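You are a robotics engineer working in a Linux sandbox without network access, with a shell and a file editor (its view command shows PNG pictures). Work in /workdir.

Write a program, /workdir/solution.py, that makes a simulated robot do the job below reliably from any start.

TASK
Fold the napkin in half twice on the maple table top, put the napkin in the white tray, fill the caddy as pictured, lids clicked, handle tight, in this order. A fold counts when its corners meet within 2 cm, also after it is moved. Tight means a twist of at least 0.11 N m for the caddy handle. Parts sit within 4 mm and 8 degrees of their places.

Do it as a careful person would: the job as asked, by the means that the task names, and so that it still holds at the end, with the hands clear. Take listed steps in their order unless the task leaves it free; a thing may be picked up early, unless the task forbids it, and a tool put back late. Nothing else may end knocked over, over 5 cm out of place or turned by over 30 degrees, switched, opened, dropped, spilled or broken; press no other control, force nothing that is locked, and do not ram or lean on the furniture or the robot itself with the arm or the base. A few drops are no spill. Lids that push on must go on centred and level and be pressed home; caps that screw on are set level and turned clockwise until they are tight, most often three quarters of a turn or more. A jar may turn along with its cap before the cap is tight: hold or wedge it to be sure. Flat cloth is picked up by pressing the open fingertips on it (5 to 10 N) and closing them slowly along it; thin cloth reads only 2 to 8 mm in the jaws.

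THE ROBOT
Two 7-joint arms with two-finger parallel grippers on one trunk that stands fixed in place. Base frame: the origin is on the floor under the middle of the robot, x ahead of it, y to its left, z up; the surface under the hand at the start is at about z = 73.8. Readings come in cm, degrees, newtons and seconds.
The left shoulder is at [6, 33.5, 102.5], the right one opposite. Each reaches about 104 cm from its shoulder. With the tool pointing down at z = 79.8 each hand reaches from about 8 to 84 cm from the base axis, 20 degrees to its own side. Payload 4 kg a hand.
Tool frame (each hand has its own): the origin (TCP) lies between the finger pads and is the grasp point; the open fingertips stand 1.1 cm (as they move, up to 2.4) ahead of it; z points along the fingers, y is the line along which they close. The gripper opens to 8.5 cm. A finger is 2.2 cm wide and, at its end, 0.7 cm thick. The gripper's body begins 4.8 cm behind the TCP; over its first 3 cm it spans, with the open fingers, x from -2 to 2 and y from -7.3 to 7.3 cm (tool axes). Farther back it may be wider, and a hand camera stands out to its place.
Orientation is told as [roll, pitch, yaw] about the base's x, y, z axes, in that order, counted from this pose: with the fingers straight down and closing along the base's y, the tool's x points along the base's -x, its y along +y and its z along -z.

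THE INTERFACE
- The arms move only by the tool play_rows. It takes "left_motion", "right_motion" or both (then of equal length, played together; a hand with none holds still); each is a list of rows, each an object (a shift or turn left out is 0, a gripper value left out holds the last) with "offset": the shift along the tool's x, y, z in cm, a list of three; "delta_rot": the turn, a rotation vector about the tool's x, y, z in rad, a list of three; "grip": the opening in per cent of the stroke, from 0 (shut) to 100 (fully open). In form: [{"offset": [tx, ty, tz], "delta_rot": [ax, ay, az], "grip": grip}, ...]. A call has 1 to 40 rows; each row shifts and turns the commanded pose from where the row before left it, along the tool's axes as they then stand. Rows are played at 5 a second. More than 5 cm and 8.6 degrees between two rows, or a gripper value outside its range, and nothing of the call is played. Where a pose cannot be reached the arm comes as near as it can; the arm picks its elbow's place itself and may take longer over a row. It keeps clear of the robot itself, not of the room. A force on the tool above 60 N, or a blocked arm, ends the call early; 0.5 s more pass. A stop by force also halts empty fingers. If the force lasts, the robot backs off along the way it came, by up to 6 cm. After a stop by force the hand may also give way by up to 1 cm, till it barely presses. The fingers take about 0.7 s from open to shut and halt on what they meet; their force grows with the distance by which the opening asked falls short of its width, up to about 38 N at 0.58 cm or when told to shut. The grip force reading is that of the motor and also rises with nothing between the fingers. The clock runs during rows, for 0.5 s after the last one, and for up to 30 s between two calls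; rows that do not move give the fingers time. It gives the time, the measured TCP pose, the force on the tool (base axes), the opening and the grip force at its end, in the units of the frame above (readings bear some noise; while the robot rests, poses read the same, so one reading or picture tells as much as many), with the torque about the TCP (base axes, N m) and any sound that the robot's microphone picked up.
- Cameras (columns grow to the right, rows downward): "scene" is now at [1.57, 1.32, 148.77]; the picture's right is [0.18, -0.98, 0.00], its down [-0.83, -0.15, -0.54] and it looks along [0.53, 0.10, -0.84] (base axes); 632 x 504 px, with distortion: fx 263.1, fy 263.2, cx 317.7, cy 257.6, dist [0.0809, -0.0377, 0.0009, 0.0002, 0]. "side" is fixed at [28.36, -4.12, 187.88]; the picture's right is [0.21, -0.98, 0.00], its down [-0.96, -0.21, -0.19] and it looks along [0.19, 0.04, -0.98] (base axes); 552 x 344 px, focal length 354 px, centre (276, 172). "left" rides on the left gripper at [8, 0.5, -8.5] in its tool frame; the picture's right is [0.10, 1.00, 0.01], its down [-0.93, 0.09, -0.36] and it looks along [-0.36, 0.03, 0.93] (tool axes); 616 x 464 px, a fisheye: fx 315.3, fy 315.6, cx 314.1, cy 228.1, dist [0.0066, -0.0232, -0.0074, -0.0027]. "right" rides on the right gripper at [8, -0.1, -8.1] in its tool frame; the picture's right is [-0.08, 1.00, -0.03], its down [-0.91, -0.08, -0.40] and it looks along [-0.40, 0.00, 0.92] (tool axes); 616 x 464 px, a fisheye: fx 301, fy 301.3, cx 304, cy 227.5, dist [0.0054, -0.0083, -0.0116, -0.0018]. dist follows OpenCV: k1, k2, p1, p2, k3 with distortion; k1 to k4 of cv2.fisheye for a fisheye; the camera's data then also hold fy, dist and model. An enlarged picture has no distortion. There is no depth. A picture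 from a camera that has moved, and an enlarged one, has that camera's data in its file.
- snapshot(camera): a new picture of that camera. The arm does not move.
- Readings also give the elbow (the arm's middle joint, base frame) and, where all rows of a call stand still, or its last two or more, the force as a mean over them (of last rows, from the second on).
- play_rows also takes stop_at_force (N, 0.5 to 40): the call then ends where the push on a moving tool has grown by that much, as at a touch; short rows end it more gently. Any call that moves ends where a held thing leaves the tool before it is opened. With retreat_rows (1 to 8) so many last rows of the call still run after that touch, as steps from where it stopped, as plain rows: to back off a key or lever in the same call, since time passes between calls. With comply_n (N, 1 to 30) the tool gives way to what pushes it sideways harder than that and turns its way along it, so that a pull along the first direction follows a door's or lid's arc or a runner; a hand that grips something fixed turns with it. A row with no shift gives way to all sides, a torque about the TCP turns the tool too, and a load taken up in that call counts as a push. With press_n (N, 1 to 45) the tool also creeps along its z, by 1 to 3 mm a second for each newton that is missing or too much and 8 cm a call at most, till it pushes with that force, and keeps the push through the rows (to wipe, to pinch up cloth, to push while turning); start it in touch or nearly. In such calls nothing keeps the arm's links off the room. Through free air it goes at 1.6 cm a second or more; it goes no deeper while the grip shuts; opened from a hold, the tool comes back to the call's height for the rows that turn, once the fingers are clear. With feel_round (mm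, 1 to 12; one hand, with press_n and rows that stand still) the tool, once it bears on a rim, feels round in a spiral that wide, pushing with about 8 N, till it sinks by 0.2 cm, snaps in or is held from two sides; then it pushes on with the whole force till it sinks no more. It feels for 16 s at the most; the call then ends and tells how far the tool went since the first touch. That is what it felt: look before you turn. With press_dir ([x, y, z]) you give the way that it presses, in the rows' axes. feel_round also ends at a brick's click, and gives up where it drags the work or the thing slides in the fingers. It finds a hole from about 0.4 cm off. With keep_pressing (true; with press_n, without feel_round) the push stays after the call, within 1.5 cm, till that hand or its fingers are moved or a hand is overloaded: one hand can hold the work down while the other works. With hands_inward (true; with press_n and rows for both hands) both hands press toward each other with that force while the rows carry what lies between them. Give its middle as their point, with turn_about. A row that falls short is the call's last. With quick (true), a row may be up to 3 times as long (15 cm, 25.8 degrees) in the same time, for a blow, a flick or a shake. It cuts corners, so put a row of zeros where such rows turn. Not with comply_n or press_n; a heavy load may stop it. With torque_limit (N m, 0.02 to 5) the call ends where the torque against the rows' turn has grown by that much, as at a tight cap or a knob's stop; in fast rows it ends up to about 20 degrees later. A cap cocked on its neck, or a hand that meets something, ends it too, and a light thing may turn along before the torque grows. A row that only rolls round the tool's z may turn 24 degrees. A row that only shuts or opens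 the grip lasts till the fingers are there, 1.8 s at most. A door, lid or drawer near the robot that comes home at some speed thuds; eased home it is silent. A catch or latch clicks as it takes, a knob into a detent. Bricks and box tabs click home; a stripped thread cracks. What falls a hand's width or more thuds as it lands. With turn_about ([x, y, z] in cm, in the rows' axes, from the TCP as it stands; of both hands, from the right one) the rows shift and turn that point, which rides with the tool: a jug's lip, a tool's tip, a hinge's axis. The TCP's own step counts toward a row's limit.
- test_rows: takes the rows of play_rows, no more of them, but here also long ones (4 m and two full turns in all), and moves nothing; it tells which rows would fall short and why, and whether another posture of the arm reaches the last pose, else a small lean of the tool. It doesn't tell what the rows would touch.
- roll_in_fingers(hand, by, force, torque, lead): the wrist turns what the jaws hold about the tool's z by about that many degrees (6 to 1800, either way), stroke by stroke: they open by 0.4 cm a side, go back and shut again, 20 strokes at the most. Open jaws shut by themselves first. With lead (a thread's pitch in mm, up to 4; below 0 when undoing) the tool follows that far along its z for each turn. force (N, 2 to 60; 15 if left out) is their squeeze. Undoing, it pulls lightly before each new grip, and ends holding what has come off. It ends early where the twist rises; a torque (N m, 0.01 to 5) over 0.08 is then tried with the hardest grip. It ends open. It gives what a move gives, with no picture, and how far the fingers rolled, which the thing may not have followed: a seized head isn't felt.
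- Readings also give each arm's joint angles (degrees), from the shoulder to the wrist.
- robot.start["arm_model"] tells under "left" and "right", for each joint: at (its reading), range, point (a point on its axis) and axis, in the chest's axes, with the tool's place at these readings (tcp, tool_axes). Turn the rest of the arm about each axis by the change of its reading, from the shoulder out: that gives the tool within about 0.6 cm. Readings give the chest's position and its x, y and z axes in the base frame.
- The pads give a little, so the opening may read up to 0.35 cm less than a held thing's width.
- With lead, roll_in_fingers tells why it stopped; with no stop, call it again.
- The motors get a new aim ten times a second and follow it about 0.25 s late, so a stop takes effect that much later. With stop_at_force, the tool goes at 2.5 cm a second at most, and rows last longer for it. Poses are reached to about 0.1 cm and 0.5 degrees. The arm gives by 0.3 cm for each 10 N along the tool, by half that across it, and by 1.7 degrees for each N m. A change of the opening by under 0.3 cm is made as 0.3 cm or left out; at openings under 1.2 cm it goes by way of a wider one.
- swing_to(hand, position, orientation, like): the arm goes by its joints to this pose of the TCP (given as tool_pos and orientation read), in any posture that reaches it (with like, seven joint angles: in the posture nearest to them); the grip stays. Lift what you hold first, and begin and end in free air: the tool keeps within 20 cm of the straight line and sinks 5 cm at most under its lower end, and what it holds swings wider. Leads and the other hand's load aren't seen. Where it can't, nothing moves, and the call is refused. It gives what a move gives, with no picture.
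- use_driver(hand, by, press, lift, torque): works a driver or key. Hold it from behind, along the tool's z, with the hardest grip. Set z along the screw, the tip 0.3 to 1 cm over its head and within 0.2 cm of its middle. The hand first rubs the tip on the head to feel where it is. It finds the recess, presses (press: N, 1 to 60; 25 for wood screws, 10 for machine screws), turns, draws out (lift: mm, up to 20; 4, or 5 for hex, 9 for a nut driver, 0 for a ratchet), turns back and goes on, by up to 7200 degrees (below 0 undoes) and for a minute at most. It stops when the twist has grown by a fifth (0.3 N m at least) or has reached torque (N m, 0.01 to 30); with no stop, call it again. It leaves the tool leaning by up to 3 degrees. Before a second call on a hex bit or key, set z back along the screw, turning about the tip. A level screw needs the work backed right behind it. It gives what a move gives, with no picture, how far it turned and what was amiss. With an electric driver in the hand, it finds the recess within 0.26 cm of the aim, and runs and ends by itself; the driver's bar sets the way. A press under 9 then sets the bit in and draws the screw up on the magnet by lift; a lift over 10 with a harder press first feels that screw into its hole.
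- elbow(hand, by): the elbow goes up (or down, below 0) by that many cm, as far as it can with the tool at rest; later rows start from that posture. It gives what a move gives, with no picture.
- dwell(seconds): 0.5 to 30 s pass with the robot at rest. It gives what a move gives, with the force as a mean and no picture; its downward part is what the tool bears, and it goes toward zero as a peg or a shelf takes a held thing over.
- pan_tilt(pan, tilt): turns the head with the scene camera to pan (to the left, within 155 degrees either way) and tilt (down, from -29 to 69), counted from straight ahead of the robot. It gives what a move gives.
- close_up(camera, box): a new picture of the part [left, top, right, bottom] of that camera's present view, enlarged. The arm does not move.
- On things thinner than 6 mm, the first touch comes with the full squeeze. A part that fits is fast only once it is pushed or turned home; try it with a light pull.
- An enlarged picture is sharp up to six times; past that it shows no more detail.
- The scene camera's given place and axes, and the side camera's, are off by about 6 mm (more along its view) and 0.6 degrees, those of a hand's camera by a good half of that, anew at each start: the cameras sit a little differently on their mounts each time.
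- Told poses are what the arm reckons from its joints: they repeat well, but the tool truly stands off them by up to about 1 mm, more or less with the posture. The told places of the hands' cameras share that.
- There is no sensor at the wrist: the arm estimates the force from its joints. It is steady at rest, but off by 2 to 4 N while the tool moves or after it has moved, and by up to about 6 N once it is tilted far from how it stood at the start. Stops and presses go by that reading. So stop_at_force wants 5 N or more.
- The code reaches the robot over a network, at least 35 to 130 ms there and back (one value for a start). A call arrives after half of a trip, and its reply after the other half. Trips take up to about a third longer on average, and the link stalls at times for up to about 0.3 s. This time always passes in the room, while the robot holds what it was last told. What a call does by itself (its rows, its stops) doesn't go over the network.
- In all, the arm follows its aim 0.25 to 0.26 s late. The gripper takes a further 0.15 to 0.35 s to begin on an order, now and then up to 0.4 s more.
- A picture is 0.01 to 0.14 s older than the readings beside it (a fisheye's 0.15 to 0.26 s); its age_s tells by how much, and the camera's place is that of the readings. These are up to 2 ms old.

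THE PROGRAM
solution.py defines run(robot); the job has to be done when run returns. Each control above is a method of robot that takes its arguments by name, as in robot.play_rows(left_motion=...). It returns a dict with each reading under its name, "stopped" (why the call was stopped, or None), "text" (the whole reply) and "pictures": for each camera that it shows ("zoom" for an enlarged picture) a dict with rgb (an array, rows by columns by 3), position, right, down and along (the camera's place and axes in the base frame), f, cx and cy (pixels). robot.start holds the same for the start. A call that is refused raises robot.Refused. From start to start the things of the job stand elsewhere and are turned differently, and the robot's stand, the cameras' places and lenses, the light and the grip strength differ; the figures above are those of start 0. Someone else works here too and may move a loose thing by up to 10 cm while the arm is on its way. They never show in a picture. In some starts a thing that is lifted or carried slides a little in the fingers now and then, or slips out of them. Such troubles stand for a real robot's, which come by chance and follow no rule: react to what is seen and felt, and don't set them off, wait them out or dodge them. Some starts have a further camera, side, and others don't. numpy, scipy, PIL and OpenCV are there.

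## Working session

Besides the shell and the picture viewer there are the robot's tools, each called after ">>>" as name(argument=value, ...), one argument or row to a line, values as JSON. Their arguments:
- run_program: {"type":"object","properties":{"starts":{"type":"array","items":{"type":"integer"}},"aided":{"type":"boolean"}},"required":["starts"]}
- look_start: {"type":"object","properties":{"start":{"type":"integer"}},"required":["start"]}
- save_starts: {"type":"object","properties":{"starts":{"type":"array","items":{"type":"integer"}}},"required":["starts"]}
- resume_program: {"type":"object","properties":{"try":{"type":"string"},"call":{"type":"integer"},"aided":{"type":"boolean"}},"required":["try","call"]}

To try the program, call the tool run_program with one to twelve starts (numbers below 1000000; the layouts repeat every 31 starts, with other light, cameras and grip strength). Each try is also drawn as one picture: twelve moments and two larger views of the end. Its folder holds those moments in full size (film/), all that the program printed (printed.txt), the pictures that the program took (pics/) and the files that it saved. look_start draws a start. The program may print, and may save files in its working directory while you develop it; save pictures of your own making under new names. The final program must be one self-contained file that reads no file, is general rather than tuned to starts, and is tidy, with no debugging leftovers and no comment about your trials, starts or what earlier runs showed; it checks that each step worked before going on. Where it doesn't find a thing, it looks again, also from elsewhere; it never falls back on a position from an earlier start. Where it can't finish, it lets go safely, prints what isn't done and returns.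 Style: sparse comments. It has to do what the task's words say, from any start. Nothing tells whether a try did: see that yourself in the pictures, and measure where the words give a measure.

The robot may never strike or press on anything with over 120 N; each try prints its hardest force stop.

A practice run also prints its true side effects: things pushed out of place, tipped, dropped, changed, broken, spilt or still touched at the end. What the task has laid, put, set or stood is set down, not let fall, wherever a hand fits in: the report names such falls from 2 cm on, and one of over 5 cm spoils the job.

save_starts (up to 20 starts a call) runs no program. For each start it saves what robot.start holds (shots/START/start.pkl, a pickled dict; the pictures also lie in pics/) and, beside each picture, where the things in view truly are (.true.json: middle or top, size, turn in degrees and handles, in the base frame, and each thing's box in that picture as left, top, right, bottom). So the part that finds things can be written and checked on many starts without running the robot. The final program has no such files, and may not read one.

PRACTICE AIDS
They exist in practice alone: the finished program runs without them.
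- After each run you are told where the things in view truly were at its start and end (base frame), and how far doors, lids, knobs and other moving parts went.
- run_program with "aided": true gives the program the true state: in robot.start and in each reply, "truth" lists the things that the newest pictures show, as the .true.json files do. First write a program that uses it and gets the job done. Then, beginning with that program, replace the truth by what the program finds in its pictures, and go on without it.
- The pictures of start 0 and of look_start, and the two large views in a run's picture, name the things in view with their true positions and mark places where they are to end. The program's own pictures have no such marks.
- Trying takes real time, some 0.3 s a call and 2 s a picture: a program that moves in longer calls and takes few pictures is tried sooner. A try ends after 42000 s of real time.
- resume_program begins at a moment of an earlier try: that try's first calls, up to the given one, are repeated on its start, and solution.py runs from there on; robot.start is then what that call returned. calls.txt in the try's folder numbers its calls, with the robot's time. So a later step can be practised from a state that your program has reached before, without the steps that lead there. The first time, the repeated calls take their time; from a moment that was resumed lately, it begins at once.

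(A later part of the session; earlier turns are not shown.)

```bash
cd /workdir && sed -n 1,470p src/i_napkin.py
```

```text
FREE_LENGTH, WHOLE_HEM = 26.6, 30.6
BACK_ARCH = [(19.6, 8.5), (14.6, 10.7), (11.6, 10.7), (8.6, 9.3), (5.1, 6.5), (0.6, 2.8), (0.6, 0.6)]
SCOOP_GAP, STRIP_WIDTH, TRAIL_TURN = 6., 15.7, 85.
RUB = [(0, 0, 1.8), (0, -0.8, 3.3), (1.2, -0.8, 4), (-0.4, -0.2, 4), (1.2, 0, 4), (-0.4, 0.5, 4), (1.2, 0.6, 4), (0, 0.7, 4)]
ARCH = [(0.02, 4), (0.08, 7.3), (0.17, 10), (0.29, 11.8), (0.42, 12.5), (0.55, 12), (0.68, 9), (0.8, 5.8), (0.91, 3), (1, 1.4)]

Pinch = collections.namedtuple('Pinch', 'xy closing gap force anchored')
Hold = collections.namedtuple('Hold', 'worth pinch inward side', defaults=[0])
Takeup = collections.namedtuple('Takeup', 'cost pinches stances')
Track = collections.namedtuple('Track', 'cost poses lag')
Station = collections.namedtuple('Station', 'xy height yaw span pitch tilt')


class Missed(Trouble):
    """A pinch came up empty."""


class Slipped(Trouble):
    """A hand lost the cloth."""


def crowding(arms, options, gaps, apart=15):
    """A cost for each pairing of the two arms' stances, for hands or forearms that come too near each other."""
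    hands, forearms = [], []
    for arm, stances, gap in zip(arms, options, gaps):
        hands.append(np.array([pos + hand_balls(gap)[:, :3] @ R.T for _, pos, R in stances]))
        forearms.append(np.array([np.linspace(arm.shoulder, pos - WRIST * R[:, 2], 16) for _, pos, R in stances]))
    hands, forearms = (np.linalg.norm(a[:, None, :, None] - b[None, :, None], axis=-1) for a, b in (hands, forearms))
    radii = hand_balls(0)[:, 3]
    return 30 * np.maximum(0, 3 - (hands - radii - radii[:, None]).min((2, 3))) + 12 * np.maximum(0, apart - forearms.min((2, 3)))


def holds_cloth(arm):
    return 0.08 <= arm.gap < 2.5


def closing_rows(arm, pinch):
    """Rows that close the fingers slowly; an anchored pinch leaves the finger on its closing side in place."""
    count = max(1, int(arm.gap / 0.5))
    step = arm.axes.T @ at(way(pinch.closing), 0) * pinch.anchored * arm.gap / 2 / count
    gaps = np.linspace(min(arm.gap, STROKE), 0, count + 1)[1:]
    rows = [{'grip': 100 * gap / STROKE, 'offset': (step * bool(i) + [0.01 * (-1) ** i, 0, 0]).tolist()}
            for i, gap in enumerate([*gaps, 0.])]
    return [{}, *rows, {'grip': 0}]


def extend(tracks, goals, speed):
    """Add equally many poses to each arm's track, up to its goal."""
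    count = max(len(arm.path(*goal, tracks[arm][-1], speed)) for arm, goal in goals.items())
    for arm, goal in goals.items():
        tracks[arm] += arm.path(*goal, tracks[arm][-1], rows=count)


class Draper:
    """Pinches the cloth with one hand or both, carries it and lays it down.

    A station gives the point between the hands, the way they face, their distance, their forward lean
    and how much higher the left one is.
    """

    def __init__(self, site):
        self.site, self.bot = site, site.bot
        self.held, self.grips, self.steady, self.blocked_at = {}, {}, [], []
        self.station = None

    def pinch_stances(self, arm, pinch, spins, goal):
        site = self.site
        yaws, leans = tilted([pinch.closing + 90, pinch.closing - 90], range(-50, 51, 5))
        points = at(pinch.xy, site.table.z) + np.outer(1.1 * np.abs(tool(yaws, leans)[:, 2, 0]), UP)
        stances = []
        for cost, pos, R in site.stances(arm, points, tip_reach(pinch.gap), yaws, leans, pinch.gap, ['napkin']):
            roll = np.abs(arm.roll_of(pos, R) + spins - wrap(arm.bearing(goal) - arm.bearing(pos, R))).max()
            stances.append(Stance(cost + 3 * max(0, roll - 135) + 2 * max(0, norm(goal - arm.shoulder[:2]) - 55), pos, R))
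        return stances

    def plan(self, pinches, goal, spin=0.):
        """The best stances for these hands' pinches. Two hands are to end side by side at the goal, one turned by spin."""
        arms, turns = self.bot.arms, np.array([-45, TRAIL_TURN])
        if all(arm in pinches or arm in self.held for arm in arms):
            left, right = (pinches[arm].xy if arm in pinches else arm.tip[:2] for arm in arms)
            spin, turns = wrap(self.site.table.yaw + 90 - heading(left - right)), np.zeros(1)
        options = [self.pinch_stances(arm, pinches[arm], spin - arm.side * turns, goal) if arm in pinches
                   else [Stance(0, arm.pos, arm.axes)] for arm in arms]
        costs = np.add.outer(*([stance.cost for stance in stances] for stances in options))
        costs += crowding(arms, options, [pinches.get(arm, arm).gap for arm in arms])
        best = np.unravel_index(costs.argmin(), costs.shape)
        return Takeup(costs.min() + 2 * max(0, abs(spin) - 95) * (len(pinches) + len(self.held) - 1), pinches,
                      {arm: stances[i] for arm, stances, i in zip(arms, options, best) if arm in pinches})

    def pleat(self, plan):
        """Press the fingertips on the cloth and close them slowly."""
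        site = self.site
        for arm, (_, pos, R) in plan.stances.items():
            aside = 3 * arm.side * site.table.leftward * (len(plan.stances) - 1)
            site.travel(arm, arm.within_reach(pos + at(aside, 9), R), R, plan.pinches[arm].gap)
        for height in (6, 0.5):
            self.bot.move_both({arm: (pos + height * UP, R) for arm, (_, pos, R) in plan.stances.items()}, speed=1.5)
        force = max(pinch.force for pinch in plan.pinches.values())
        for _ in range(5):
            if not self.bot.play({arm: closing_rows(arm, pinch) for arm, pinch in plan.pinches.items()}, press_n=force):
                break

    def pinch(self, plan, facing=None):
        self.pleat(plan)
        self.hold(plan, facing)

    def hold(self, plan, facing=None):
        log('pinched', round(plan.cost), [(arm.name, self.site.table.local(p.xy).round(1).tolist(), arm.gap) for arm, p in plan.pinches.items()])  # DEV
        if not all(holds_cloth(arm) for arm in plan.stances):
            self.let_go(plan.stances)
            raise Missed('the fingers did not catch the napkin')
        self.steady = list(self.held)
        self.take_station([*self.held, *plan.stances], facing)
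        is_hem = np.hypot(self.station.span, self.station.tilt) < NAPKIN + 2
        self.held = {arm: turn(UP, 45 * arm.side * is_hem) @ self.grips[arm] for arm in self.steady}
        for arm in plan.stances:
            self.held[arm] = turn(UP, -self.station.yaw) @ arm.axes
            self.grips[arm] = turn(UP, -(self.station.yaw + 45 * arm.side if facing is None else facing)) @ arm.axes

    def take_station(self, arms, facing):
        tips = np.array([arm.tip for arm in self.bot.arms if arm in arms]) - self.site.table.z * UP
        middle, across = tips.mean(0), tips[0] - tips[-1]
        yaw = heading(across) - 90 if len(tips) == 2 else facing
        self.station = Station(middle[:2], middle[2], yaw, norm(across[:2]), 0., across[2])

    def check_hold(self):
        empty = [arm for arm in self.held if not holds_cloth(arm)]
        if empty:
            log('slipped', [arm.name for arm in empty])  # DEV
            self.let_go(empty)
            raise Slipped('the napkin slipped out of the fingers')

    def pose(self, arm, station):
        site = self.site
        xy = station.xy + arm.side * station.span / 2 * way(station.yaw + 90)
        posts = site.posts(['napkin'])
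        below = posts[np.linalg.norm(posts[:, :2] - xy, axis=1) < posts[:, 2] + 1.8, 3]
        height = max([station.height + arm.side * station.tilt / 2, *below + 1.2])
        yaw = site.table.yaw if arm in self.steady else station.yaw
        pitches, banks = (np.ravel(v) for v in np.meshgrid(range(-60, 62, 2), range(-40, 41, 5) if len(self.held) == 1 else 0))
        swings = Rotation.from_euler('xyz', np.c_[banks, -pitches, np.full(len(banks), yaw)], degrees=True).as_matrix()
        stances = site.stances(arm, at(xy, site.level(height)), tip_reach(0), *yaw_and_lean(swings @ self.held[arm]), 0, ['napkin'])
        return stances[np.argmin([s.cost for s in stances] + 1.5 * np.abs(pitches - station.pitch) + 2.5 * np.abs(banks))][1:]

    def carry(self, *changes, speed=2.5):
        """Pass through stations, each given by what differs from the one before."""
        poses = {arm: [(arm.pos, arm.axes)] for arm in self.held}
        for change in changes:
            start, end = self.station, self.station._replace(**change)
            end = end._replace(yaw=start.yaw + wrap(end.yaw - start.yaw))
            legs = int(abs(end.yaw - start.yaw) / 15) + 1
            for share in np.arange(1, legs + 1) / legs:
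                self.station = Station(*(a + share * (b - a) for a, b in zip(start, end)))
                extend(poses, {arm: self.pose(arm, self.station) for arm in self.held}, speed)
        self.follow(poses)

    def follow(self, tracks):
        """Cloth that settles in the fingers can stop a move; it then goes on from where it is."""
        for _ in range(4):
            stopped = self.bot.play({arm: arm.rows(track[1:]) for arm, track in tracks.items()})
            self.check_hold()
            if not stopped or 'blocked' in stopped:
                break
            done = np.argmin(sum(np.array([norm(pos - arm.pos) for pos, _ in track]) for arm, track in tracks.items()))
            rest, tracks = tracks, {arm: [(arm.pos, arm.axes)] for arm in tracks}
            extend(tracks, {arm: track[done] for arm, track in rest.items()}, 2)
            tracks = {arm: track + rest[arm][done + 1:] for arm, track in tracks.items()}
        log('carried', [(arm.name, round(norm(arm.pos - t[-1][0]), 1), round(angle_between(arm.axes, t[-1][1]))) for arm, t in tracks.items()]) if any(norm(arm.pos - t[-1][0]) > 1.5 for arm, t in tracks.items()) else 0  # DEV
        if any(norm(arm.pos - track[-1][0]) > 5 for arm, track in tracks.items()):
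            self.take_station(self.held, self.station.yaw)
            raise Trouble('the arms cannot carry the napkin that way')

    def stretch(self, most):
        """Draw the left hand away until the resting right hand feels the cloth pull."""
        left, right = self.bot.arms
        apart, rest = unit(left.tip - right.tip), right.force
        for _ in range(10):
            pull, left_over = (right.force - rest) @ apart, most - norm(left.tip - right.tip)
            if pull > 0.6 or left_over < 0.2:
                break
            if left_over > 3:
                left.shift(apart * left_over, speed=0.3, stop_at_force=5)
            else:
                left.shift(apart * 0.3)
        log('stretched %.1f -> %.1f pull %.1f' % (self.station.span, norm(left.tip - right.tip), pull), _)  # DEV
        if pull > 2:
            left.shift(apart * (1 - pull) / 12)
        self.station = self.station._replace(xy=(left.tip + right.tip)[:2] / 2, span=norm((left.tip - right.tip)[:2]))

    def shake(self):
        """Swing the hanging cloth from side to side, which throws open its turned edges."""
        swings = 8 * np.sin(np.arange(1, 17) * np.pi / 2)
        path = np.outer([*swings, 0, 0, 0], at(self.site.table.leftward, 0))
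        self.bot.play({arm: arm.rows([(arm.pos + step, arm.axes) for step in path]) for arm in self.held}, quick=True)
        self.check_hold()

    def hang(self, side, length, depth=-5):
        """Lift the cloth and let it hang down before the table's front edge.

        A single hand turns the face that it has pinched toward the robot, so that this face comes to lie uppermost again.
        """
        table, start = self.site.table, self.station
        yaw = table.yaw - TRAIL_TURN * sum(arm.side for arm in self.held)
        low = max(start.height, 4 + abs(start.tilt) / 2)
        swung = bool(self.steady) * 0.6 * wrap(table.yaw - start.yaw)
        self.carry(dict(height=low, span=max(0, start.span - 0.3)), speed=1)
        apart = np.hypot(start.span, start.tilt)
        span = min(NAPKIN, max(self.station.span, min(24, apart - 1), apart - 4))
        near = table.spot(10, side)
        self.carry(dict(height=max(low, length / 2), yaw=start.yaw + swung, xy=0.6 * start.xy + 0.4 * near, tilt=0.7 * start.tilt, pitch=0),
                   dict(height=length, yaw=yaw, xy=near, tilt=0, span=span),
                   dict(height=length + 1, xy=table.spot(depth, side)))

    def drag_in(self, side, depth, height=4.5):
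        """Draw the hanging cloth over the table's edge, which keeps its end from folding under."""
        table = self.site.table
        self.carry(dict(xy=table.spot(-5, side), height=height + 0.5))
        self.carry(dict(xy=table.spot(0, side), height=height, pitch=-10),
                   dict(xy=table.spot(6, side), height=height + 1, pitch=-25),
                   dict(xy=table.spot(depth, side), height=height, pitch=-30), speed=1.5)

    def drop_hem(self):
        """Open the outer fingers only, so that the hem falls over the table's edge and cannot tuck under."""
        bot, inward, gaps = self.bot, at(self.site.table.inward, 0), np.linspace(1, 4, 4)
        self.held = {}
        bot.play({arm: arm.rows([(arm.pos - inward * gap / 2, arm.axes) for gap in gaps], gaps) for arm in bot.arms})
        bot.move_both({arm: (arm.within_reach(arm.pos + 8 * UP, arm.axes), None) for arm in bot.arms}, speed=2)

    def let_go(self, arms, ahead=0.):
        arms = list(arms)
        self.held = {arm: axes for arm, axes in self.held.items() if arm not in arms}
        self.bot.play({arm: [{'grip': min(100, 35 + 12 * arm.gap)}, {}] for arm in arms})
        for step, speed in ((at(ahead * way(self.station.yaw if ahead else 0), 2), 1), (8 * UP, 2.5)):
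            self.bot.move_both({arm: (arm.within_reach(arm.pos + step, arm.axes), None) for arm in arms}, speed=speed)
        self.site.park(*arms)
        if self.held:
            self.take_station(self.held, self.station.yaw)
        self.steady = []

    def lay_down(self):
        with contextlib.suppress(Trouble):
            self.carry(dict(height=1.5), speed=1.5)
        if self.held:
            self.let_go(self.held, ahead=2.5)

    def slide(self, middle, spread, stops):
        """Press the open fingertips on the folded cloth and slide it through these places and turns."""
        site, options = self.site, []
        yaws, leans = tilted([spread + 90, spread - 90], range(-30, 31, 5))
        for arm in self.bot.arms:
            legs = [site.stances(arm, at(xy, site.level(0.9)), tip_reach(SCOOP_GAP), yaws + spin,
                                 leans @ turn(UP, -spin)[:2, :2], SCOOP_GAP, ['napkin']) for xy, spin in [(middle, 0), *stops]]
            for stances in zip(*legs):
                rolls = [arm.roll_of(pos, R) for _, pos, R in stances]
                options.append((sum(stance.cost for stance in stances) + 300 * (np.abs(np.diff(rolls)).max() > 180), arm, stances))
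        cost, arm, ((_, pos, R), *stances) = min(options, key=lambda option: option[0])
        log('slide', arm.name, round(cost))  # DEV
        site.park(arm.other)
        site.travel(arm, arm.within_reach(pos + 5 * UP, R), R, SCOOP_GAP)
        arm.move(pos, R, speed=1)
        tracks = {arm: [(pos, R)]}
        for stance in stances:
            extend(tracks, {arm: stance[1:]}, 0.8)
        arm.play([{}] * 7 + arm.rows(tracks[arm]) + [{}] * 2, press_n=8)
        arm.move(arm.within_reach(arm.pos + 6 * UP, arm.axes), speed=1.5)


class Overhang:
    """Corners of the folded napkin that hang over the table's edge, where a hand can take them all by their faces.

    Places on the cloth are told from these corners: along the hem that runs by the table's edge, and across it.
    """

    def __init__(self, draper, arm, corner, facing):
        self.draper, self.site, self.bot = draper, draper.site, draper.bot
        self.arm, self.corner, self.yaw = arm, corner, facing - 90 * arm.side
        self.frame = np.array([way(self.yaw), way(facing)])

    def stance(self):
        """The pose that has the lower finger beneath the corners."""
        arm, table = self.arm, self.site.table
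        start = self.corner + self.BITE * self.frame[0]
        spot = start - self.frame[1] * (table.local(start)[0] + 1.8) / (self.frame[1] @ table.inward)
        splay, lean, roll = np.array(list(itertools.product(range(5, 31, 5), range(50, 76, 5), range(-20, 31, 10)))).T
        headings = table.yaw + arm.side * (splay - 90)
        yaws, leans = headings - arm.side * (90 + roll), (way(headings) * lean).T
        points = at(spot, table.z - 3.1) + arm.side * SCOOP_GAP / 2 * tool(yaws, leans)[..., 1]
        stances = self.site.stances(arm, points, tip_reach(SCOOP_GAP), yaws, leans, SCOOP_GAP, ['napkin'], way(headings).T * 58)
        starts = np.array([self.run_up(pos, R) for _, pos, R in stances])
        room = self.site.clearance(starts, tool(yaws, leans), SCOOP_GAP, ['napkin'])
        crouch = np.array([[CROUCH - arm.stretch(p + 4 * UP, R) for p in (pos, start)] for (_, pos, R), start in zip(stances, starts)])
        costs = [stance.cost for stance in stances] + np.maximum(0, crouch) @ (80, 30)
        costs += 0.3 * (splay + np.abs(roll)) + 80 * np.maximum(0, 0.5 - room) + 20 * np.maximum(0, STAND_FRONT + 7 - starts[:, 0])
        return stances[costs.argmin()]._replace(cost=costs.min())

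    @staticmethod
    def run_up(pos, R):
        return pos - at(6 * unit(R[:2, 2]), 0)

    def footprint(self):
        return self.corner + list(itertools.product(np.linspace(0, self.LENGTH, 17), range(0, 17, 2))) @ self.frame

    def cost(self):
        cramp = max(0, 2.5 - self.site.room_at(self.footprint(), ['napkin']).min())
        return self.stance().cost + 25 * cramp + 15 * sum(max(0, 5 - norm(self.corner - xy)) for xy in self.draper.blocked_at)

    def claims(self):
        """The room that the hand and the cloth need here, as balls."""
        (_, pos, R), hand = self.stance(), hand_balls(SCOOP_GAP)
        return np.vstack([np.c_[origin + hand[:, :3] @ R.T, hand[:, 3] + 1] for origin in (pos, self.run_up(pos, R))]
                         + [(*xy, self.site.table.z, 2.) for xy in self.footprint()])

    def reach_beneath(self, pos, R):
        arm, site, before = self.arm, self.site, self.run_up(pos, R)
        poses = site.route(arm, before + 4.5 * UP, R, SCOOP_GAP)
        arm.play(arm.rows(poses[:len(poses) // 2 + 1], SCOOP_GAP))
        arm.raise_elbow()
        site.travel(arm, before + 4.5 * UP, R, SCOOP_GAP)
        arm.move(before, R, speed=2, settle=2)
        if all(arm.move(pos, R, speed=1, stop_at_force=force) for force in (10, 15, 20)) or norm(arm.pos - pos) > 0.8:
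            arm.move(before, R, speed=1)
            arm.move(before + 4.5 * UP, R)
            raise Trouble('the hand met something on its way beneath the corners')

    def take(self):
        """Lift the corners on the lower finger, which only slips beneath them while it rubs along the hem, and close."""
        arm, site = self.arm, self.site
        _, pos, R = self.stance()
        try:
            self.reach_beneath(pos, R)
        except Trouble:
            self.draper.blocked_at.append(self.corner)
            raise
        track = {arm: [(pos, R)]}
        for ahead, inward, up in RUB:
            extend(track, {arm: (pos + at(ahead * self.frame[0] + inward * site.table.inward, up), R)}, 0.6)
        arm.play(arm.rows(track[arm]))
        corners(site, 'beneath')  # DEV
        gaps = np.linspace(SCOOP_GAP, 0, 9)
        poses = [(arm.pos - R @ [0, arm.side * (SCOOP_GAP - gap) / 2, tip_reach(gap) - tip_reach(SCOOP_GAP)], R) for gap in gaps]
        arm.play(arm.rows(poses, [*gaps[1:], 0]) + [{'grip': 0}])
        corners(site, 'taken %.1f,%.1f,%.1f:' % (*site.table.local(arm.tip), arm.tip[2] - site.table.z)); keep(self.bot.zoom('scene', arm.tip, 9))  # DEV
        if not self.THICKNESS < arm.gap < 2.5:
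            self.release([arm])
            raise Missed('the fingers did not catch all of the overhanging corners')

    def release(self, arms):
        """Draw the fingers off the cloth's end, which then falls forward."""
        self.draper.held = {}
        self.bot.play({arm: [{'grip': min(100, 15 + 12 * arm.gap)}] for arm in arms})
        tracks = {arm: arm.path(arm.within_reach(arm.pos - 4 * arm.axes[:, 2], arm.axes), rows=6) for arm in arms}
        self.bot.play({arm: arm.rows(track, np.linspace(2, 4.5, 6)) for arm, track in tracks.items()})
        self.bot.move_both({arm: (arm.within_reach(arm.pos + 6 * UP, arm.axes), None) for arm in arms})


class Turner(Overhang):
    """Turns the overhanging end of the once folded napkin over onto the other end."""

    LENGTH, THICKNESS, SKEW, OVERHANG, BITE = NAPKIN, 0.175, 9., 2.9, 2.3

    def side_hems(self):
        """Where the side hems pass while the first fold is made."""
        return self.corner + list(itertools.product((0, NAPKIN), range(0, 31, 2))) @ np.array([self.frame[0], self.site.table.inward])

    def cost(self):
        ends = {self.arm: (NAPKIN - 3, 1), self.arm.other: (NAPKIN - 4, STRIP_WIDTH)}
        far = sum(max(0, norm(self.corner + end @ self.frame - arm.shoulder[:2]) - 66) for arm, end in ends.items())
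        tight = max(0, 2 - self.site.room_at(self.side_hems(), ['napkin', 'tray', 'caddy']).min())
        pinch, goal = self.crease_hold()
        hold = min(stance.cost for stance in self.draper.pinch_stances(self.arm.other, pinch, np.zeros(1), goal))
        return super().cost() + hold + 2 * far + 40 * tight

    def claims(self):
        return np.vstack([super().claims()] + [(*xy, self.site.table.z, 2.) for xy in self.side_hems()])

    def crease_hold(self):
        pinch = Pinch(self.corner + (1.75, STRIP_WIDTH - 0.8) @ self.frame, self.yaw, 4.7, 10, True)
        return pinch, pinch.xy + 26 * self.frame[0]

    def carry(self, goals):
        """Move both hands' fingertips over an arch to their goals, leaning back more and more."""
        site, arms = self.site, self.bot.arms
        tracks = {arm: [(arm.pos, arm.axes)] for arm in arms}
        tweaks = np.array(list(itertools.product(range(-15, 16, 5), repeat=2)))
        for share, height in ARCH:
            options, costs = [], []
            for arm in arms:
                yaw, lean = yaw_and_lean(arm.axes)
                tip = at(arm.tip[:2] + share * (goals[arm] - arm.tip[:2]), site.level(height))
                yaws = np.full(len(tweaks), yaw + min(1, 2 * share) * wrap(self.yaw + 90 - yaw, 180))
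                lean = lean + share * ((-25, 15 * (arm is self.arm)) @ self.frame - lean)
                leans = yaw_and_lean(tracks[arm][-1][1])[1] + tweaks
                options.append(site.stances(arm, tip, tip_reach(0), yaws, leans, 3 * share, ['napkin'], lean))
                costs.append([stance.cost for stance in options[-1]])
            costs = np.add.outer(*costs) + crowding(arms, options, (0, 0), 0)
            best = np.unravel_index(costs.argmin(), costs.shape)
            extend(tracks, {arm: stances[i][1:] for arm, stances, i in zip(arms, options, best)}, 1.8)
        log('arc', round(costs.min()), [(self.frame @ yaw_and_lean(t[-1][1])[1]).round().tolist() for t in tracks.values()])  # DEV
        self.draper.follow(tracks)

    def drawn(self, target):
        """Where the far corner has got to while this end was taken up."""
        before = (self.site.cloth.spots @ self.frame[0]).max()
        self.site.look_at_cloth(self.corner + (NAPKIN / 2, 8) @ self.frame)
        pull = before - (self.site.cloth.spots @ self.frame[0]).max()
        log('pull %.1f' % pull); snapshot(self.site)  # DEV
        return target - self.frame[0] * (pull if -1 < pull < 2.5 else 0.8)

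    def turn_over(self, target):
        arm, other = self.arm, self.arm.other
        self.take()
        bites = {arm: (-3.4, (arm.tip[:2] - self.corner) @ self.frame[1] - 0.1), other: (-3.3, STRIP_WIDTH - 0.8)}
        arm.shift(at(0.8 * self.frame[1], 0.2))
        try:
            pinch, goal = self.crease_hold()
            self.draper.pleat(self.draper.plan({other: pinch}, goal))
            target = self.drawn(target)
            self.draper.held = dict.fromkeys(self.bot.arms, TOOL_DOWN)
            self.draper.check_hold()
            self.carry({hand: target + bite @ self.frame for hand, bite in bites.items()})
            corners(self.site, 'over')  # DEV
        finally:
            self.release([hand for hand in self.bot.arms if hand.gap < 2.5])


class Tower(Overhang):
    """Tows the twice folded napkin by its four corners over the rim into the tray.

    It follows like a trailer whose axle lies a little behind its middle.
    """

    LENGTH, THICKNESS, SKEW, OVERHANG, BITE = NAPKIN / 2, 0.255, 25., 3.7, 2.8
    MIDDLE, AXLE = 11.3, 16.

    def bends(self, first, last, way_in):
        """The corners' places and headings along two arcs of these radii and the line that joins them, or None."""
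        facing = self.yaw - 135
        hubs = self.corner - spun((self.AXLE, first), facing), self.site.tray.xy - spun((self.AXLE - self.MIDDLE, last), way_in)
        slant = (last - first) / norm(hubs[1] - hubs[0])
        if abs(slant) > 1:
            return None
        straight = facing - (facing - heading(hubs[1] - hubs[0]) - np.degrees(np.arcsin(slant))) % 360
        yaws = np.linspace(facing, straight, 9), np.linspace(straight, straight - (straight - way_in) % np.copysign(360, last), 9)
        arcs = [hub + spun((self.AXLE, radius), arc).T for hub, radius, arc in zip(hubs, (first, last), yaws)]
        spots = np.vstack(arcs)
        walked = np.r_[0, np.cumsum(np.linalg.norm(np.diff(spots, axis=0), axis=1))]
        steps = np.linspace(0, walked[-1], int(walked[-1] / 2))
        return np.array([np.interp(steps, walked, values) for values in (*spots.T, np.hstack(yaws))]).T

    def outlines(self, poses):
        """Points round the napkin at each pose; the first four lie on its leading edges."""
        offsets = self.MIDDLE * np.array([(-1, 1), (-1, -1), (-0.6, 0.6), (-0.6, -0.6), (-1.5, 0.5), (-1.5, -0.5), (-2, 0), (0, 0)])
        return np.stack([poses[:, :2] + spun(offset, poses[:, 2]).T for offset in offsets], 1)

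    def snags(self, poses):
        """A cost for edges that would tuck under: they may meet nothing but the tray, and that only after the corners."""
        site, outlines = self.site, self.outlines(poses)
        outside = np.cumsum(site.in_tray(poses[:, :2], -0.5)) == 0
        room = min(site.room_at(outlines, ['napkin', 'tray']).min(), site.room_at(outlines[outside, :4], ['napkin']).min(initial=9))
        overhang = -site.table.local(outlines)[..., 0].min()
        return 40 * max(0, 1.5 - room) + 4 * max(0, 4 - room) + 8 * max(0, overhang - 4)

    def landing(self, grip, pose):
        """The cost of holding the corners at a pose, and how far the hand then best lags behind their turn."""
        (yaw, lean), options = yaw_and_lean(grip), []
        tip = at(pose[:2] - 3 * way(pose[2]), self.site.level(1.8))
        for lag in range(0, 91, 30):
            spin = pose[2] - self.yaw + 135 + lag
```

```bash
cd /workdir && sed -n 470,930p src/i_napkin.py
```

```text
            spin = pose[2] - self.yaw + 135 + lag
            leans = np.outer(np.arange(-35, 46, 10), way(heading(lean) + spin))
            stance = self.site.stance(self.arm, tip, tip_reach(0), np.full(len(leans), yaw + spin), leans, 3., ['napkin'], leans[-1])
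            options.append((stance.cost + 0.5 * lag, lag))
        return min(options)

    def track(self):
        tracks, grip = [], self.stance().axes
        for way_in in self.site.tray.yaw + np.arange(45, 360, 90):
            strain, lag = self.landing(grip, at(self.site.tray.xy + self.MIDDLE * way(way_in), way_in))
            for first, last in itertools.product((1, 4, 8), (-22, -14, 14, 22)):
                poses = self.bends(first, last, way_in)
                if poses is not None:
                    effort = 1.5 * len(poses) + 0.2 * np.abs(np.diff(poses[:, 2])).sum() + 10 / first + 200 / abs(last)
                    tracks.append(Track(strain + effort + self.snags(poses), poses, lag))
        return min(tracks, key=lambda track: track.cost)

    def cost(self):
        return super().cost() + self.track.cost

    def claims(self):
        return np.vstack([super().claims()] + [(*xy, self.site.table.z, 2.) for xy in np.vstack(self.outlines(self.track.poses))])

    def tow(self):
        arm, draper, (_, poses, lag) = self.arm, self.draper, self.track
        self.take()
        yaw, lean = yaw_and_lean(arm.axes)
        draper.take_station([arm], heading(-lean))
        draper.station = draper.station._replace(pitch=-norm(lean))
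        draper.held, draper.steady = {arm: tool(yaw - draper.station.yaw)}, []
        spins = poses[:, 2] - poses[0, 2]
        spots = poses[:, :2] + spun(arm.tip[:2] - self.corner, spins).T
        raised = np.minimum(1, np.cumsum(self.site.in_tray(spots, 7.)) / 2)
        yaws = draper.station.yaw + spins + lag * np.cumsum(raised) / raised.sum()
        stations = [dict(xy=xy, yaw=yaw, height=1.3 + 2.7 * up, pitch=15 * up - 60) for xy, yaw, up in zip(spots, yaws, raised)]
        log('track', round(_), lag, self.site.table.local(spots[[0, len(spots) // 2, -1]]).round().tolist(), spins[[len(spots) // 2, -1]].round())  # DEV
        try:
            draper.carry(*stations[:-2], stations[-1] | dict(height=1.8), speed=1.2)
        finally:
            self.release([arm])


class Folder:
    """Spreads the napkin, folds it twice and lays it in the tray."""

    def __init__(self, picker):
        self.picker, self.site, self.draper = picker, picker.site, Draper(picker.site)
        self.hidden = self.site.cloth.spots[::40]
        self.misses, self.merits, self.hems_taken = [], dict.fromkeys(self.site.bot.arms, 0), 0
        self.folds, self.place, self.corners_toward = 0, None, 0.
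        self.claims = self.claim_room()

    def lane(self):
        """How far from the table's end the spread napkin best fits between the caddy and the tray."""
        site, table = self.site, self.site.table
        posts = site.posts(['napkin', *site.parts])
        depth, side = table.local(posts).T
        middles = np.arange(table.local(site.caddy.xy)[1], table.local(site.tray.xy)[1], 0.5)
        overlap = np.maximum(0, NAPKIN / 2 + 2.5 + posts[:, 2] - np.abs(side - middles[:, None]))
        weights = np.interp(depth, [14, 19, 32, 38], [7, 1, 0.6, 0])
        return middles[np.argmin((overlap * weights).max(1) - 0.001 * middles)]

    def intrusion(self, name, spots, claims):
        """How far a part at each of these spots reaches into the lane or into claimed room."""
        kind, (depth, side) = KINDS[name[0]], self.site.table.local(spots).T
        aside = np.linalg.norm(np.array(spots)[:, None, :2] - claims[:, :2], axis=2) - kind.radius
        apart = np.hypot(np.maximum(0, aside), np.maximum(0, claims[:, 2] - self.site.level(kind.height)))
        return np.maximum((claims[:, 3] - apart).max(1), np.minimum(side - self.lane() + NAPKIN / 2 + 4, 40 - depth))

    def strays(self, claims):
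        """The parts that lie in the way."""
        return [name for name, part in self.site.parts.items() if self.intrusion(name, part_posts(name, part), claims).max() > 0]

    def claim_room(self):
        """The room for taking up overhanging corners, where that is easy and few parts have to make way."""
        cleared = copy.copy(self.site)
        cleared.parts = {}
        return np.vstack([self.place_for(kind, Draper(cleared), lambda place: 12 * len(self.strays(place.claims()))).claims()
                          for kind in (Turner, Tower)])

    def put_aside(self, name):
        def wanted(spots):
            margin = 2.5 if name[0] == 'shaker' else 1
            return -20 * np.maximum(0, self.intrusion(name, spots, self.claims) + margin) - 0.05 * self.site.table.local(spots)[:, 1]

        self.picker.move(name, *self.picker.free_spot(name, wanted))

    def effort(self, name):
        """How hard a part is to grip; a low one with cloth close round it may be half covered."""
        part, cloth = self.site.parts[name], self.site.cloth
        around = np.sum(np.linalg.norm(cloth.spots - part.xy, axis=1) < 3.5) * cloth.cell ** 2
        return min(grip.cost for grip in self.picker.grips(name, part)) + 15 * around * (name[0] != 'shaker')

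    def clear_lane(self):
        """Move the parts aside that can be gripped; true when none is left in the way or hidden."""
        if self.picker.name:
            self.picker.recover()
        for _ in range(12):
            costs = {name: self.effort(name) for name in self.strays(self.claims)}
            log('strays', {title(n): round(c) for n, c in costs.items()}) if costs else 0  # DEV
            if not costs or min(costs.values()) > 70:
                break
            try:
                self.picker.persist(self.put_aside, min(costs, key=costs.get), tries=2)
            except Trouble:
                self.picker.recover()
                return False
        log('parts', len(self.site.parts), len(self.hidden)) if len(self.site.parts) < 9 else 0  # DEV
        return not self.strays(self.claims) and (len(self.site.parts) == 2 * len(WELLS) + 1 or len(self.hidden) < 8)

    def is_free(self, spots):
        site = self.site
        by_rim = site.in_tray(spots, 0.) & ~site.in_tray(spots, -5.)
        return (site.room_at(spots, ['napkin']) > 0.8) & ~by_rim & (site.table.local(spots)[:, 0] > 2.4)

    def tips(self):
        """Pinches across the cloth's outermost points, the thinnest being worth the most."""
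        cloth, tips = self.site.cloth, []
        spots = cloth.footprint()[::5]
        free = spots[self.is_free(spots)]
        for end in free[np.unique(np.argmax(free @ way(np.arange(0, 360, 15)), axis=0))] if len(free) else []:
            xy = free[np.linalg.norm(free - end, axis=1) < 5.5].mean(0)
            area = 5 * cloth.cell ** 2 * np.sum(np.linalg.norm(spots - end, axis=1) < 6)
            if all(norm(xy - other.pinch.xy) > 1 for other in tips):
                tips.append(Hold(35 - area, Pinch(xy, heading(end - xy) + 90, 5.4, 14, False), heading(xy - end)))
        return tips

    def hem_holds(self):
        border = self.site.cloth.border
        plainness = ndimage.minimum_filter1d(border.plainness, 3, mode='wrap')
        return [Hold(30 * plain - 5, Pinch(xy + 0.85 * way(yaw + 90), yaw, 5.6, 14, False), yaw + 90)
                for xy, yaw, plain in zip(border.xy, border.yaw, plainness) if plain > 0.55]

    def corner_hold(self, corner, edge):
        """A pinch on one of a corner's hems, far enough from the corner to leave that uncreased."""
        border, toward = self.site.cloth.border, corner.yaw + 90 * edge
        xy = corner.xy + 3.6 * way(toward) + 0.85 * way(corner.yaw + 90 * (1 - edge))
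        plainness = border.plainness[np.linalg.norm(border.xy - xy - 0.5 * way(toward), axis=1).argmin()]
        return Hold(20 + 60 * plainness, Pinch(xy, toward, 4.7, 14, True), corner.yaw + 45, 2 * edge - 1)

    def ply_holds(self):
        """Light pinches well inside the cloth, which take its upper ply alone and so undo a fold."""
        spots = self.site.cloth.inner_spots()
        return [Hold(150 if self.folds else -100, Pinch(spots[np.argmax(spots @ way(yaw))], yaw + 45, 4.5, 7, False), yaw + 180)
                for yaw in self.site.table.yaw + np.array([135, -135])]

    def holds(self, arm):
        """Where a hand pinches next: best at a corner next to the one that is held, else at the cloth's trailing end.

        The cloth only hangs flat if each hand has the hem that is to be its side hem.
        """
        site, holds = self.site, self.tips() + self.hem_holds() + self.ply_holds()
        holder = arm.other if arm.other in self.draper.held else None
        for corner, edge in itertools.product(site.cloth.corners, (0, 1)):
            hold = self.corner_hold(corner, edge)
            gain = 20 if hold.side == arm.side else -40
            if holder and hold.side == arm.side:
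                gain += np.interp(norm(holder.tip - at(corner.xy, site.table.z)), [16, 24, 30], [0, 40, 70])
            holds.append(hold._replace(worth=hold.worth + gain))
        spots = np.array([hold.pinch.xy for hold in holds])
        flaws = sum(60 * (np.linalg.norm(spots - miss, axis=1) < 2.5) for miss in self.misses) + 400 * ~self.is_free(spots)
        if holder:
            apart = np.linalg.norm(spots - holder.tip[:2], axis=1)
            too_near = (apart < 15) | ((holder.tip[:2] - spots) @ site.table.inward < 0)
            flaws = flaws + 2.5 * site.table.local(spots)[:, 0] + np.abs(apart - 27) + 500 * too_near
        return sorted((hold._replace(worth=hold.worth - flaw) for hold, flaw in zip(holds, flaws)), key=lambda hold: -hold.worth)

    def plan(self, left, right):
        return self.draper.plan(dict(zip(self.site.bot.arms, (left, right))), self.site.table.spot(8, self.lane()))

    def take_corner(self):
        """Pinch the napkin with a free hand; false if it offers no hold."""
        site, draper, goal = self.site, self.draper, self.site.table.spot(8, self.lane())
        holder, self.misses = next(iter(draper.held), None), []
        for harder in (0, 3, 3, 4):
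            options = []
            for arm, hold in [(arm, hold) for arm in site.bot.arms if arm is not holder for hold in self.holds(arm)]:
                if all(-hold.worth < option[0] for option in options):
                    spin = wrap(site.table.yaw + 180 - hold.inward) + 90 * arm.side
                    plan = draper.plan({arm: hold.pinch._replace(force=hold.pinch.force + harder)}, goal, spin)
                    options.append((plan.cost - hold.worth, arm, plan, hold))
            cost, arm, plan, hold = min(options, key=lambda option: option[0], default=[np.inf] * 4)
            if cost > 250:
                break
            log('take', round(cost), plan.pinches[arm][2:], 'proper' * (hold.side == arm.side))  # DEV
            if holder and not self.misses:
                draper.carry(dict(xy=draper.station.xy + 2.5 * unit(plan.pinches[arm].xy - draper.station.xy)))
            try:
                draper.pinch(plan, hold.inward + 90 * arm.side)
                self.merits[arm] = 50 * (hold.side == arm.side)
                return True
            except Missed:
                self.misses.append(plan.pinches[arm].xy)
                self.glance() if holder else self.look()
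        return False

    def take_hem(self):
        """Pinch two neighbouring corners at once, where they lie free."""
        if self.site.cloth.near_corners():
            first, second = self.site.cloth.near_corners()
            pinches = [self.corner_hold(corner, edge).pinch._replace(force=15 + 2 * self.hems_taken)
                       for corner, edge in ((first, 1), (second, 0))]
            plan = min(self.plan(*pinches), self.plan(*pinches[::-1]), key=lambda plan: plan.cost)
            if plan.cost < 120 and self.is_free(np.array([pinch.xy for pinch in pinches])).all():
                with contextlib.suppress(Missed):
                    self.draper.pinch(plan)
        return bool(self.draper.held)

    def draw_in(self, side, depth, height):
        """Pull the napkin along the lane until all of it, or a corner for the free hand, is on the table."""
        table, held = self.site.table, self.draper.held
        for _ in range(7):
            self.glance()
            tail = table.local(self.site.cloth.spots)[:, 0].min()
            if tail > 0.8 or len(held) == 1 and self.holds(next(iter(held)).other)[0].worth > 80:
                break
            depth += (2 if len(held) == 2 else 3.5) - tail
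            depth, height = min(depth, 31), height + max(0, depth - 31) / 0.7
            self.draper.carry(dict(xy=table.spot(depth, side), height=height), speed=1.5)

    def trail(self, first, last):
        """Let the napkin hang from one hand and draw it over the table's edge along the lane."""
        table, lane = self.site.table, self.lane()
        channel = table.spot(0, lane + first)[0] - STAND_FRONT
        self.draper.hang(lane + first, 44, -np.clip(channel - 2, 4, 8))
        self.draper.carry(dict(height=34), dict(xy=table.spot(4, lane + first), height=24),
                          dict(xy=table.spot(14, lane + (first + last) / 2), height=14),
                          dict(xy=table.spot(30, lane + last), height=9, pitch=-10))
        self.draw_in(lane + last, 30, 9)

    def drape(self, widest, depth):
        """Let the napkin hang taut between both hands and lay it out along the lane, unless it is bunched up."""
        draper, lane = self.draper, self.lane()
        draper.hang(lane - 14 + np.clip(draper.station.span, 20, 28) / 2, 33, 8)
        draper.stretch(widest)
        if draper.station.span < 21:
            draper.let_go([min(draper.held, key=self.merits.get)])
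            return
        if draper.station.span < WHOLE_HEM:
            draper.carry(dict(xy=self.site.table.spot(3, lane), height=41, span=draper.station.span - 0.3))
            draper.shake()
        excess = max(0, draper.station.span - NAPKIN)
        depth, height = depth - 0.3 * excess, 4.5 + 0.8 * excess
        draper.carry(dict(xy=self.site.table.spot(-5, lane)))
        draper.drag_in(lane, depth, height)
        self.draw_in(lane, depth, height)

    def shift_aside(self):
        """Lay the napkin out lengthwise, off the parts that it hides or crowds."""
        site, table, lane = self.site, self.site.table, self.lane()
        avoid = np.vstack([self.hidden] + [site.parts[name].xy for name in self.strays(self.claims)] * 100)

        def covers(sides):
            start, end = table.spot(4, lane + sides[0]), table.spot(33, lane + sides[1])
            return np.sum(np.abs((avoid - start) @ perp(unit(end - start))) < 9)

        if self.take_corner():
            self.trail(*min(itertools.product((0, -9, 9), (11, 0, -10)), key=covers))
            self.draper.lay_down()

    def open_hem(self):
        """The near corners of the draped napkin; none if an edge is turned over, which shortens the hem."""
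        cloth = self.site.cloth
        pair = cloth.near_corners() if len(self.draper.held) == 2 and cloth.area > 0.6 * NAPKIN ** 2 else ()
        return pair if pair and norm(pair[0].xy - pair[1].xy) > WHOLE_HEM else ()

    def free_one_hand(self):
        """Keep the better hold, or the one that leaves the other hand a good one."""
        draper = self.draper
        weaker = min(draper.held, key=lambda arm: self.holds(arm.other)[0].worth + self.merits[arm])
        if draper.station.span > NAPKIN:
            draper.carry(dict(span=NAPKIN + 2, height=draper.station.height - 0.4 * (draper.station.span - NAPKIN)))
        draper.let_go([weaker])

    def hand_over(self):
        """Pass the napkin from hand to hand while it lies doubled; once it lies singly, that would only twist it."""
        draper = self.draper
        for _ in range(6):
            if len(draper.held) == 2:
                self.free_one_hand()
            if not self.take_corner():
                break
            self.folds = 0
            if len(draper.held) == 2:
                with contextlib.suppress(Slipped):
                    self.drape(41, 25)
            if len(draper.held) == 1:
                self.trail(*next(iter(draper.held)).side * np.array([-4, 7]))
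            if not draper.held or self.site.cloth.area > 0.56 * NAPKIN ** 2 and 0 < draper.station.span < 34:
                break
            self.merits = {arm: merit - 8 for arm, merit in self.merits.items()}

    def free_length(self):
        """How much cloth lies between the hands and the near hem; None unless both hold it squarely by their corners."""
        table, station = self.site.table, self.draper.station
        lengths = np.array([(station.xy - corner.xy) @ table.inward for corner in self.open_hem()])
        log('lengths', lengths, 'span %.1f' % station.span, 'side', np.array([(c.xy - station.xy) @ table.leftward for c in self.open_hem()]))  # DEV
        return lengths.mean() if station.span > WHOLE_HEM and np.abs(lengths - FREE_LENGTH).max() < 0.9 else None

    def place_for(self, kind, draper, surcharge=lambda place: 0):
        """Where along the table's edge a hand best takes overhanging corners; only the left one can tow to the tray."""
        table, lane, bot = self.site.table, self.lane(), self.site.bot
        choices = itertools.product(bot.arms, range(6, 29, 2)) if kind is Turner else itertools.product([bot.left], range(-16, 29, 2))
        places = [kind(draper, arm, table.spot(-kind.OVERHANG, lane + arm.side * side), table.yaw + arm.side * kind.SKEW)
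                  for arm, side in choices]
        costs = [place.cost() + surcharge(place) + 0.3 * abs(table.local(place.corner)[1] - lane) for place in places]
        log('place', kind.__name__, places[np.argmin(costs)].arm.name, round(table.local(places[np.argmin(costs)].corner)[1]), round(min(costs)))  # DEV
        return places[np.argmin(costs)]

    def packet(self):
        """The folded napkin, if its corners meet. Plies that do not meet make it too large or break its checks."""
        packet = self.site.cloth.packet(self.site.table.yaw)
        excess = np.array([packet.length - NAPKIN / max(1, self.folds), packet.depth - NAPKIN / 2])
        if self.folds == 2 and self.site.in_tray(self.site.cloth.spots.mean(0), -4.):
            is_neat = np.abs(excess).max() < 3 and packet.area > 0.2 * NAPKIN ** 2
        else:
            droop = 1.5 * (self.site.table.local(packet.hem)[:, 0].max() < -1)
            is_neat = (np.all(excess > (-1.2, -1.2 - droop)) and excess.max() < 1.7
                       and packet.flatness > 0.5 and packet.area > 0.92 * packet.length * packet.depth)
        return packet if self.folds and is_neat else None

    def fold_once(self, length):
        """Draw half of the napkin in and carry its hem back, so that both hems hang over the table's edge alike."""
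        draper, table = self.draper, self.site.table
        self.place = self.place_for(Turner, draper)
        side = table.local(self.place.corner + NAPKIN / 2 * self.place.frame[0])[1]
        draper.hang(side, 33)
        draper.drag_in(side, length - 3)
        self.glance()
        corners(self.site, 'half')  # DEV
        depths, sides = table.local(self.site.cloth.spots).T
        sides = np.clip(sides[np.abs(depths - 3) < 2] - side, -17, 17)
        side += np.clip((sides.min(initial=0) + sides.max(initial=0)) / 2, -1, 1)
        draper.carry(*(dict(xy=table.spot(inward, side), height=height, pitch=-10) for inward, height in BACK_ARCH), speed=1.5)
        corners(self.site, 'down')  # DEV
        draper.drop_hem()
        self.folds = 1
        corners(self.site, 'opened')  # DEV
        self.slide_strip(np.array([table.spot(-4.6, side + end * NAPKIN / 2) for end in (1, -1)]))

    def slide_strip(self, hem):
        """Bring the once folded napkin to where one end overhangs, pressing nearer to the end that has farther to go."""
        table, side = self.site.table, self.place.arm.side
        corner, far = hem[::side]
        yaw = heading(hem[0] - hem[1]) - 90
        spin = wrap(table.yaw + side * Turner.SKEW - yaw)
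        amiss = np.array([0, NAPKIN * way(Turner.SKEW)[1]]) - Turner.OVERHANG - table.local(hem[::side])[:, 0]
        offset = (far - corner) * (1 + abs(amiss[1]) / np.abs(amiss).sum()) / 3 + 9 * way(yaw)
        along = (self.place.corner - corner) @ table.leftward
        goal = corner + spun((amiss[0] + 0.15 * np.sign(amiss[0]), along * (abs(along) > 1.5)), table.yaw) + spun(offset, spin)
        self.draper.slide(corner + offset, yaw + 90, [(goal, spin)])

    def fold_again(self, strip):
        self.place = self.place or self.place_for(Turner, self.draper)
        table, arm = self.site.table, self.place.arm
        corner, target = strip.hem[::arm.side]
        askew = wrap(strip.yaw - table.yaw) - arm.side * Turner.SKEW
        inward, along = table.local(corner) - table.local(self.place.corner)
        if -0.45 < inward < 0.35 and abs(along) < 2.5 and abs(askew) < 3:
            self.place = None
            Turner(self.draper, arm, corner, strip.yaw).turn_over(target)
            self.folds, self.corners_toward = 2, strip.yaw - 135 * arm.side
        else:
            self.slide_strip(strip.hem - max(0, NAPKIN / 2 - strip.depth) * way(strip.yaw))

    def into_tray(self, square):
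        """Slide the napkin's corners over the table's edge, turned so that they lie on the left, and tow it from there."""
        site, table = self.site, self.site.table
        site.look_at_tray()
        middle = square.hem.mean(0) + 8.2 * way(square.yaw)
        toward = self.corners_toward + wrap(square.yaw + 45 - self.corners_toward, 90)
        spin = wrap(table.yaw + Tower.SKEW + 135 - toward)
        place = self.place_for(Tower, self.draper)
        here = Tower(self.draper, place.arm, square.hem[0], square.yaw)
        if site.in_tray(middle, -4.):
            self.draper.slide(middle, square.yaw, [(site.tray.xy, wrap(site.tray.yaw - square.yaw, 90))])
        elif site.in_tray(middle, 4.):
            self.folds = 0
        elif abs(spin) < 10 and abs((here.corner - place.corner) @ table.inward) < 0.5 and here.cost() < place.cost() + 25:
            here.tow()
        else:
            halfway = [(table.spot(10, self.lane()), spin / 2)] * int(abs(spin) > 45)
            goal = place.corner + (square.length / 2, 8.2) @ place.frame
            self.draper.slide(middle, square.yaw, [*halfway, (goal, spin)])
            self.corners_toward = toward + spin

    def look(self):
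        site = self.site
        if self.folds:
            site.park()
            site.look_at_cloth(site.table.spot(12, self.lane()), 32)
            site.look_at_cloth(site.cloth.spots.mean(0), 17)
        else:
            site.survey()
        self.hidden = self.hidden[site.cloth.read(site.cloth.mask, self.hidden) > 0.5]
        snapshot(self.site); p = self.site.cloth.packet(self.site.table.yaw)  # DEV
        log('packet', self.site.table.local(p.hem).round(1).tolist(), np.round(p[2:], 2)) if self.folds else 0  # DEV
        corner_zoom(site) if self.folds == 2 else 0  # DEV

    def glance(self):
        self.site.look_at_cloth(self.site.table.spot(17, self.lane()))
        snapshot(self.site)  # DEV

    def start_over(self):
        if not self.clear_lane():
            self.shift_aside()
        elif not self.folds and self.hems_taken < 3 and self.take_hem():
            self.hems_taken += 1
            self.drape(NAPKIN, 29.8)
            if not self.open_hem():
                self.hems_taken += 1
            elif length := self.free_length():
                self.fold_once(length)
        else:
            self.hems_taken = 0
            self.hand_over()
        self.put_down()

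    def is_hanging(self):
        station = self.draper.station
        return bool(self.draper.held) and (station.height > 20 or self.site.table.local(station.xy)[0] < 15)

    def put_down(self):
        """Lay down what is still held; where it hangs, draw it onto the table first."""
        draper = self.draper
        with contextlib.suppress(Trouble):
            if self.is_hanging() and len(draper.held) == 2:
                draper.let_go([min(draper.held, key=lambda arm: arm.tip[2])])
            if self.is_hanging():
                self.trail(0, 0)
        with contextlib.suppress(Trouble):
            if self.is_hanging():
                draper.carry(dict(xy=self.site.table.spot(25, self.lane()), height=8))
        if draper.held:
            draper.lay_down()

    def is_done(self):
        return bool(self.folds == 2 and self.packet()) and self.site.in_tray(self.site.cloth.spots, 0.).mean() > 0.97

    def fold_away(self):
        """Take the napkin on step by step, each time from how it is seen to lie."""
        stages = []
        for _ in range(60):
            stages.append(self.folds)
            packet = self.packet() if stages[-10:] != [self.folds] * 10 else None
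            try:
                if packet:
                    (self.fold_again if self.folds == 1 else self.into_tray)(packet)
                else:
                    self.start_over()
            except Trouble as trouble:
                print(f'{trouble}; looking again')
                self.put_down()
            self.look()
            if self.is_done():
                return
            if SPY.over(): break  # DEV
        raise Trouble('the napkin does not lie folded in the tray')
```

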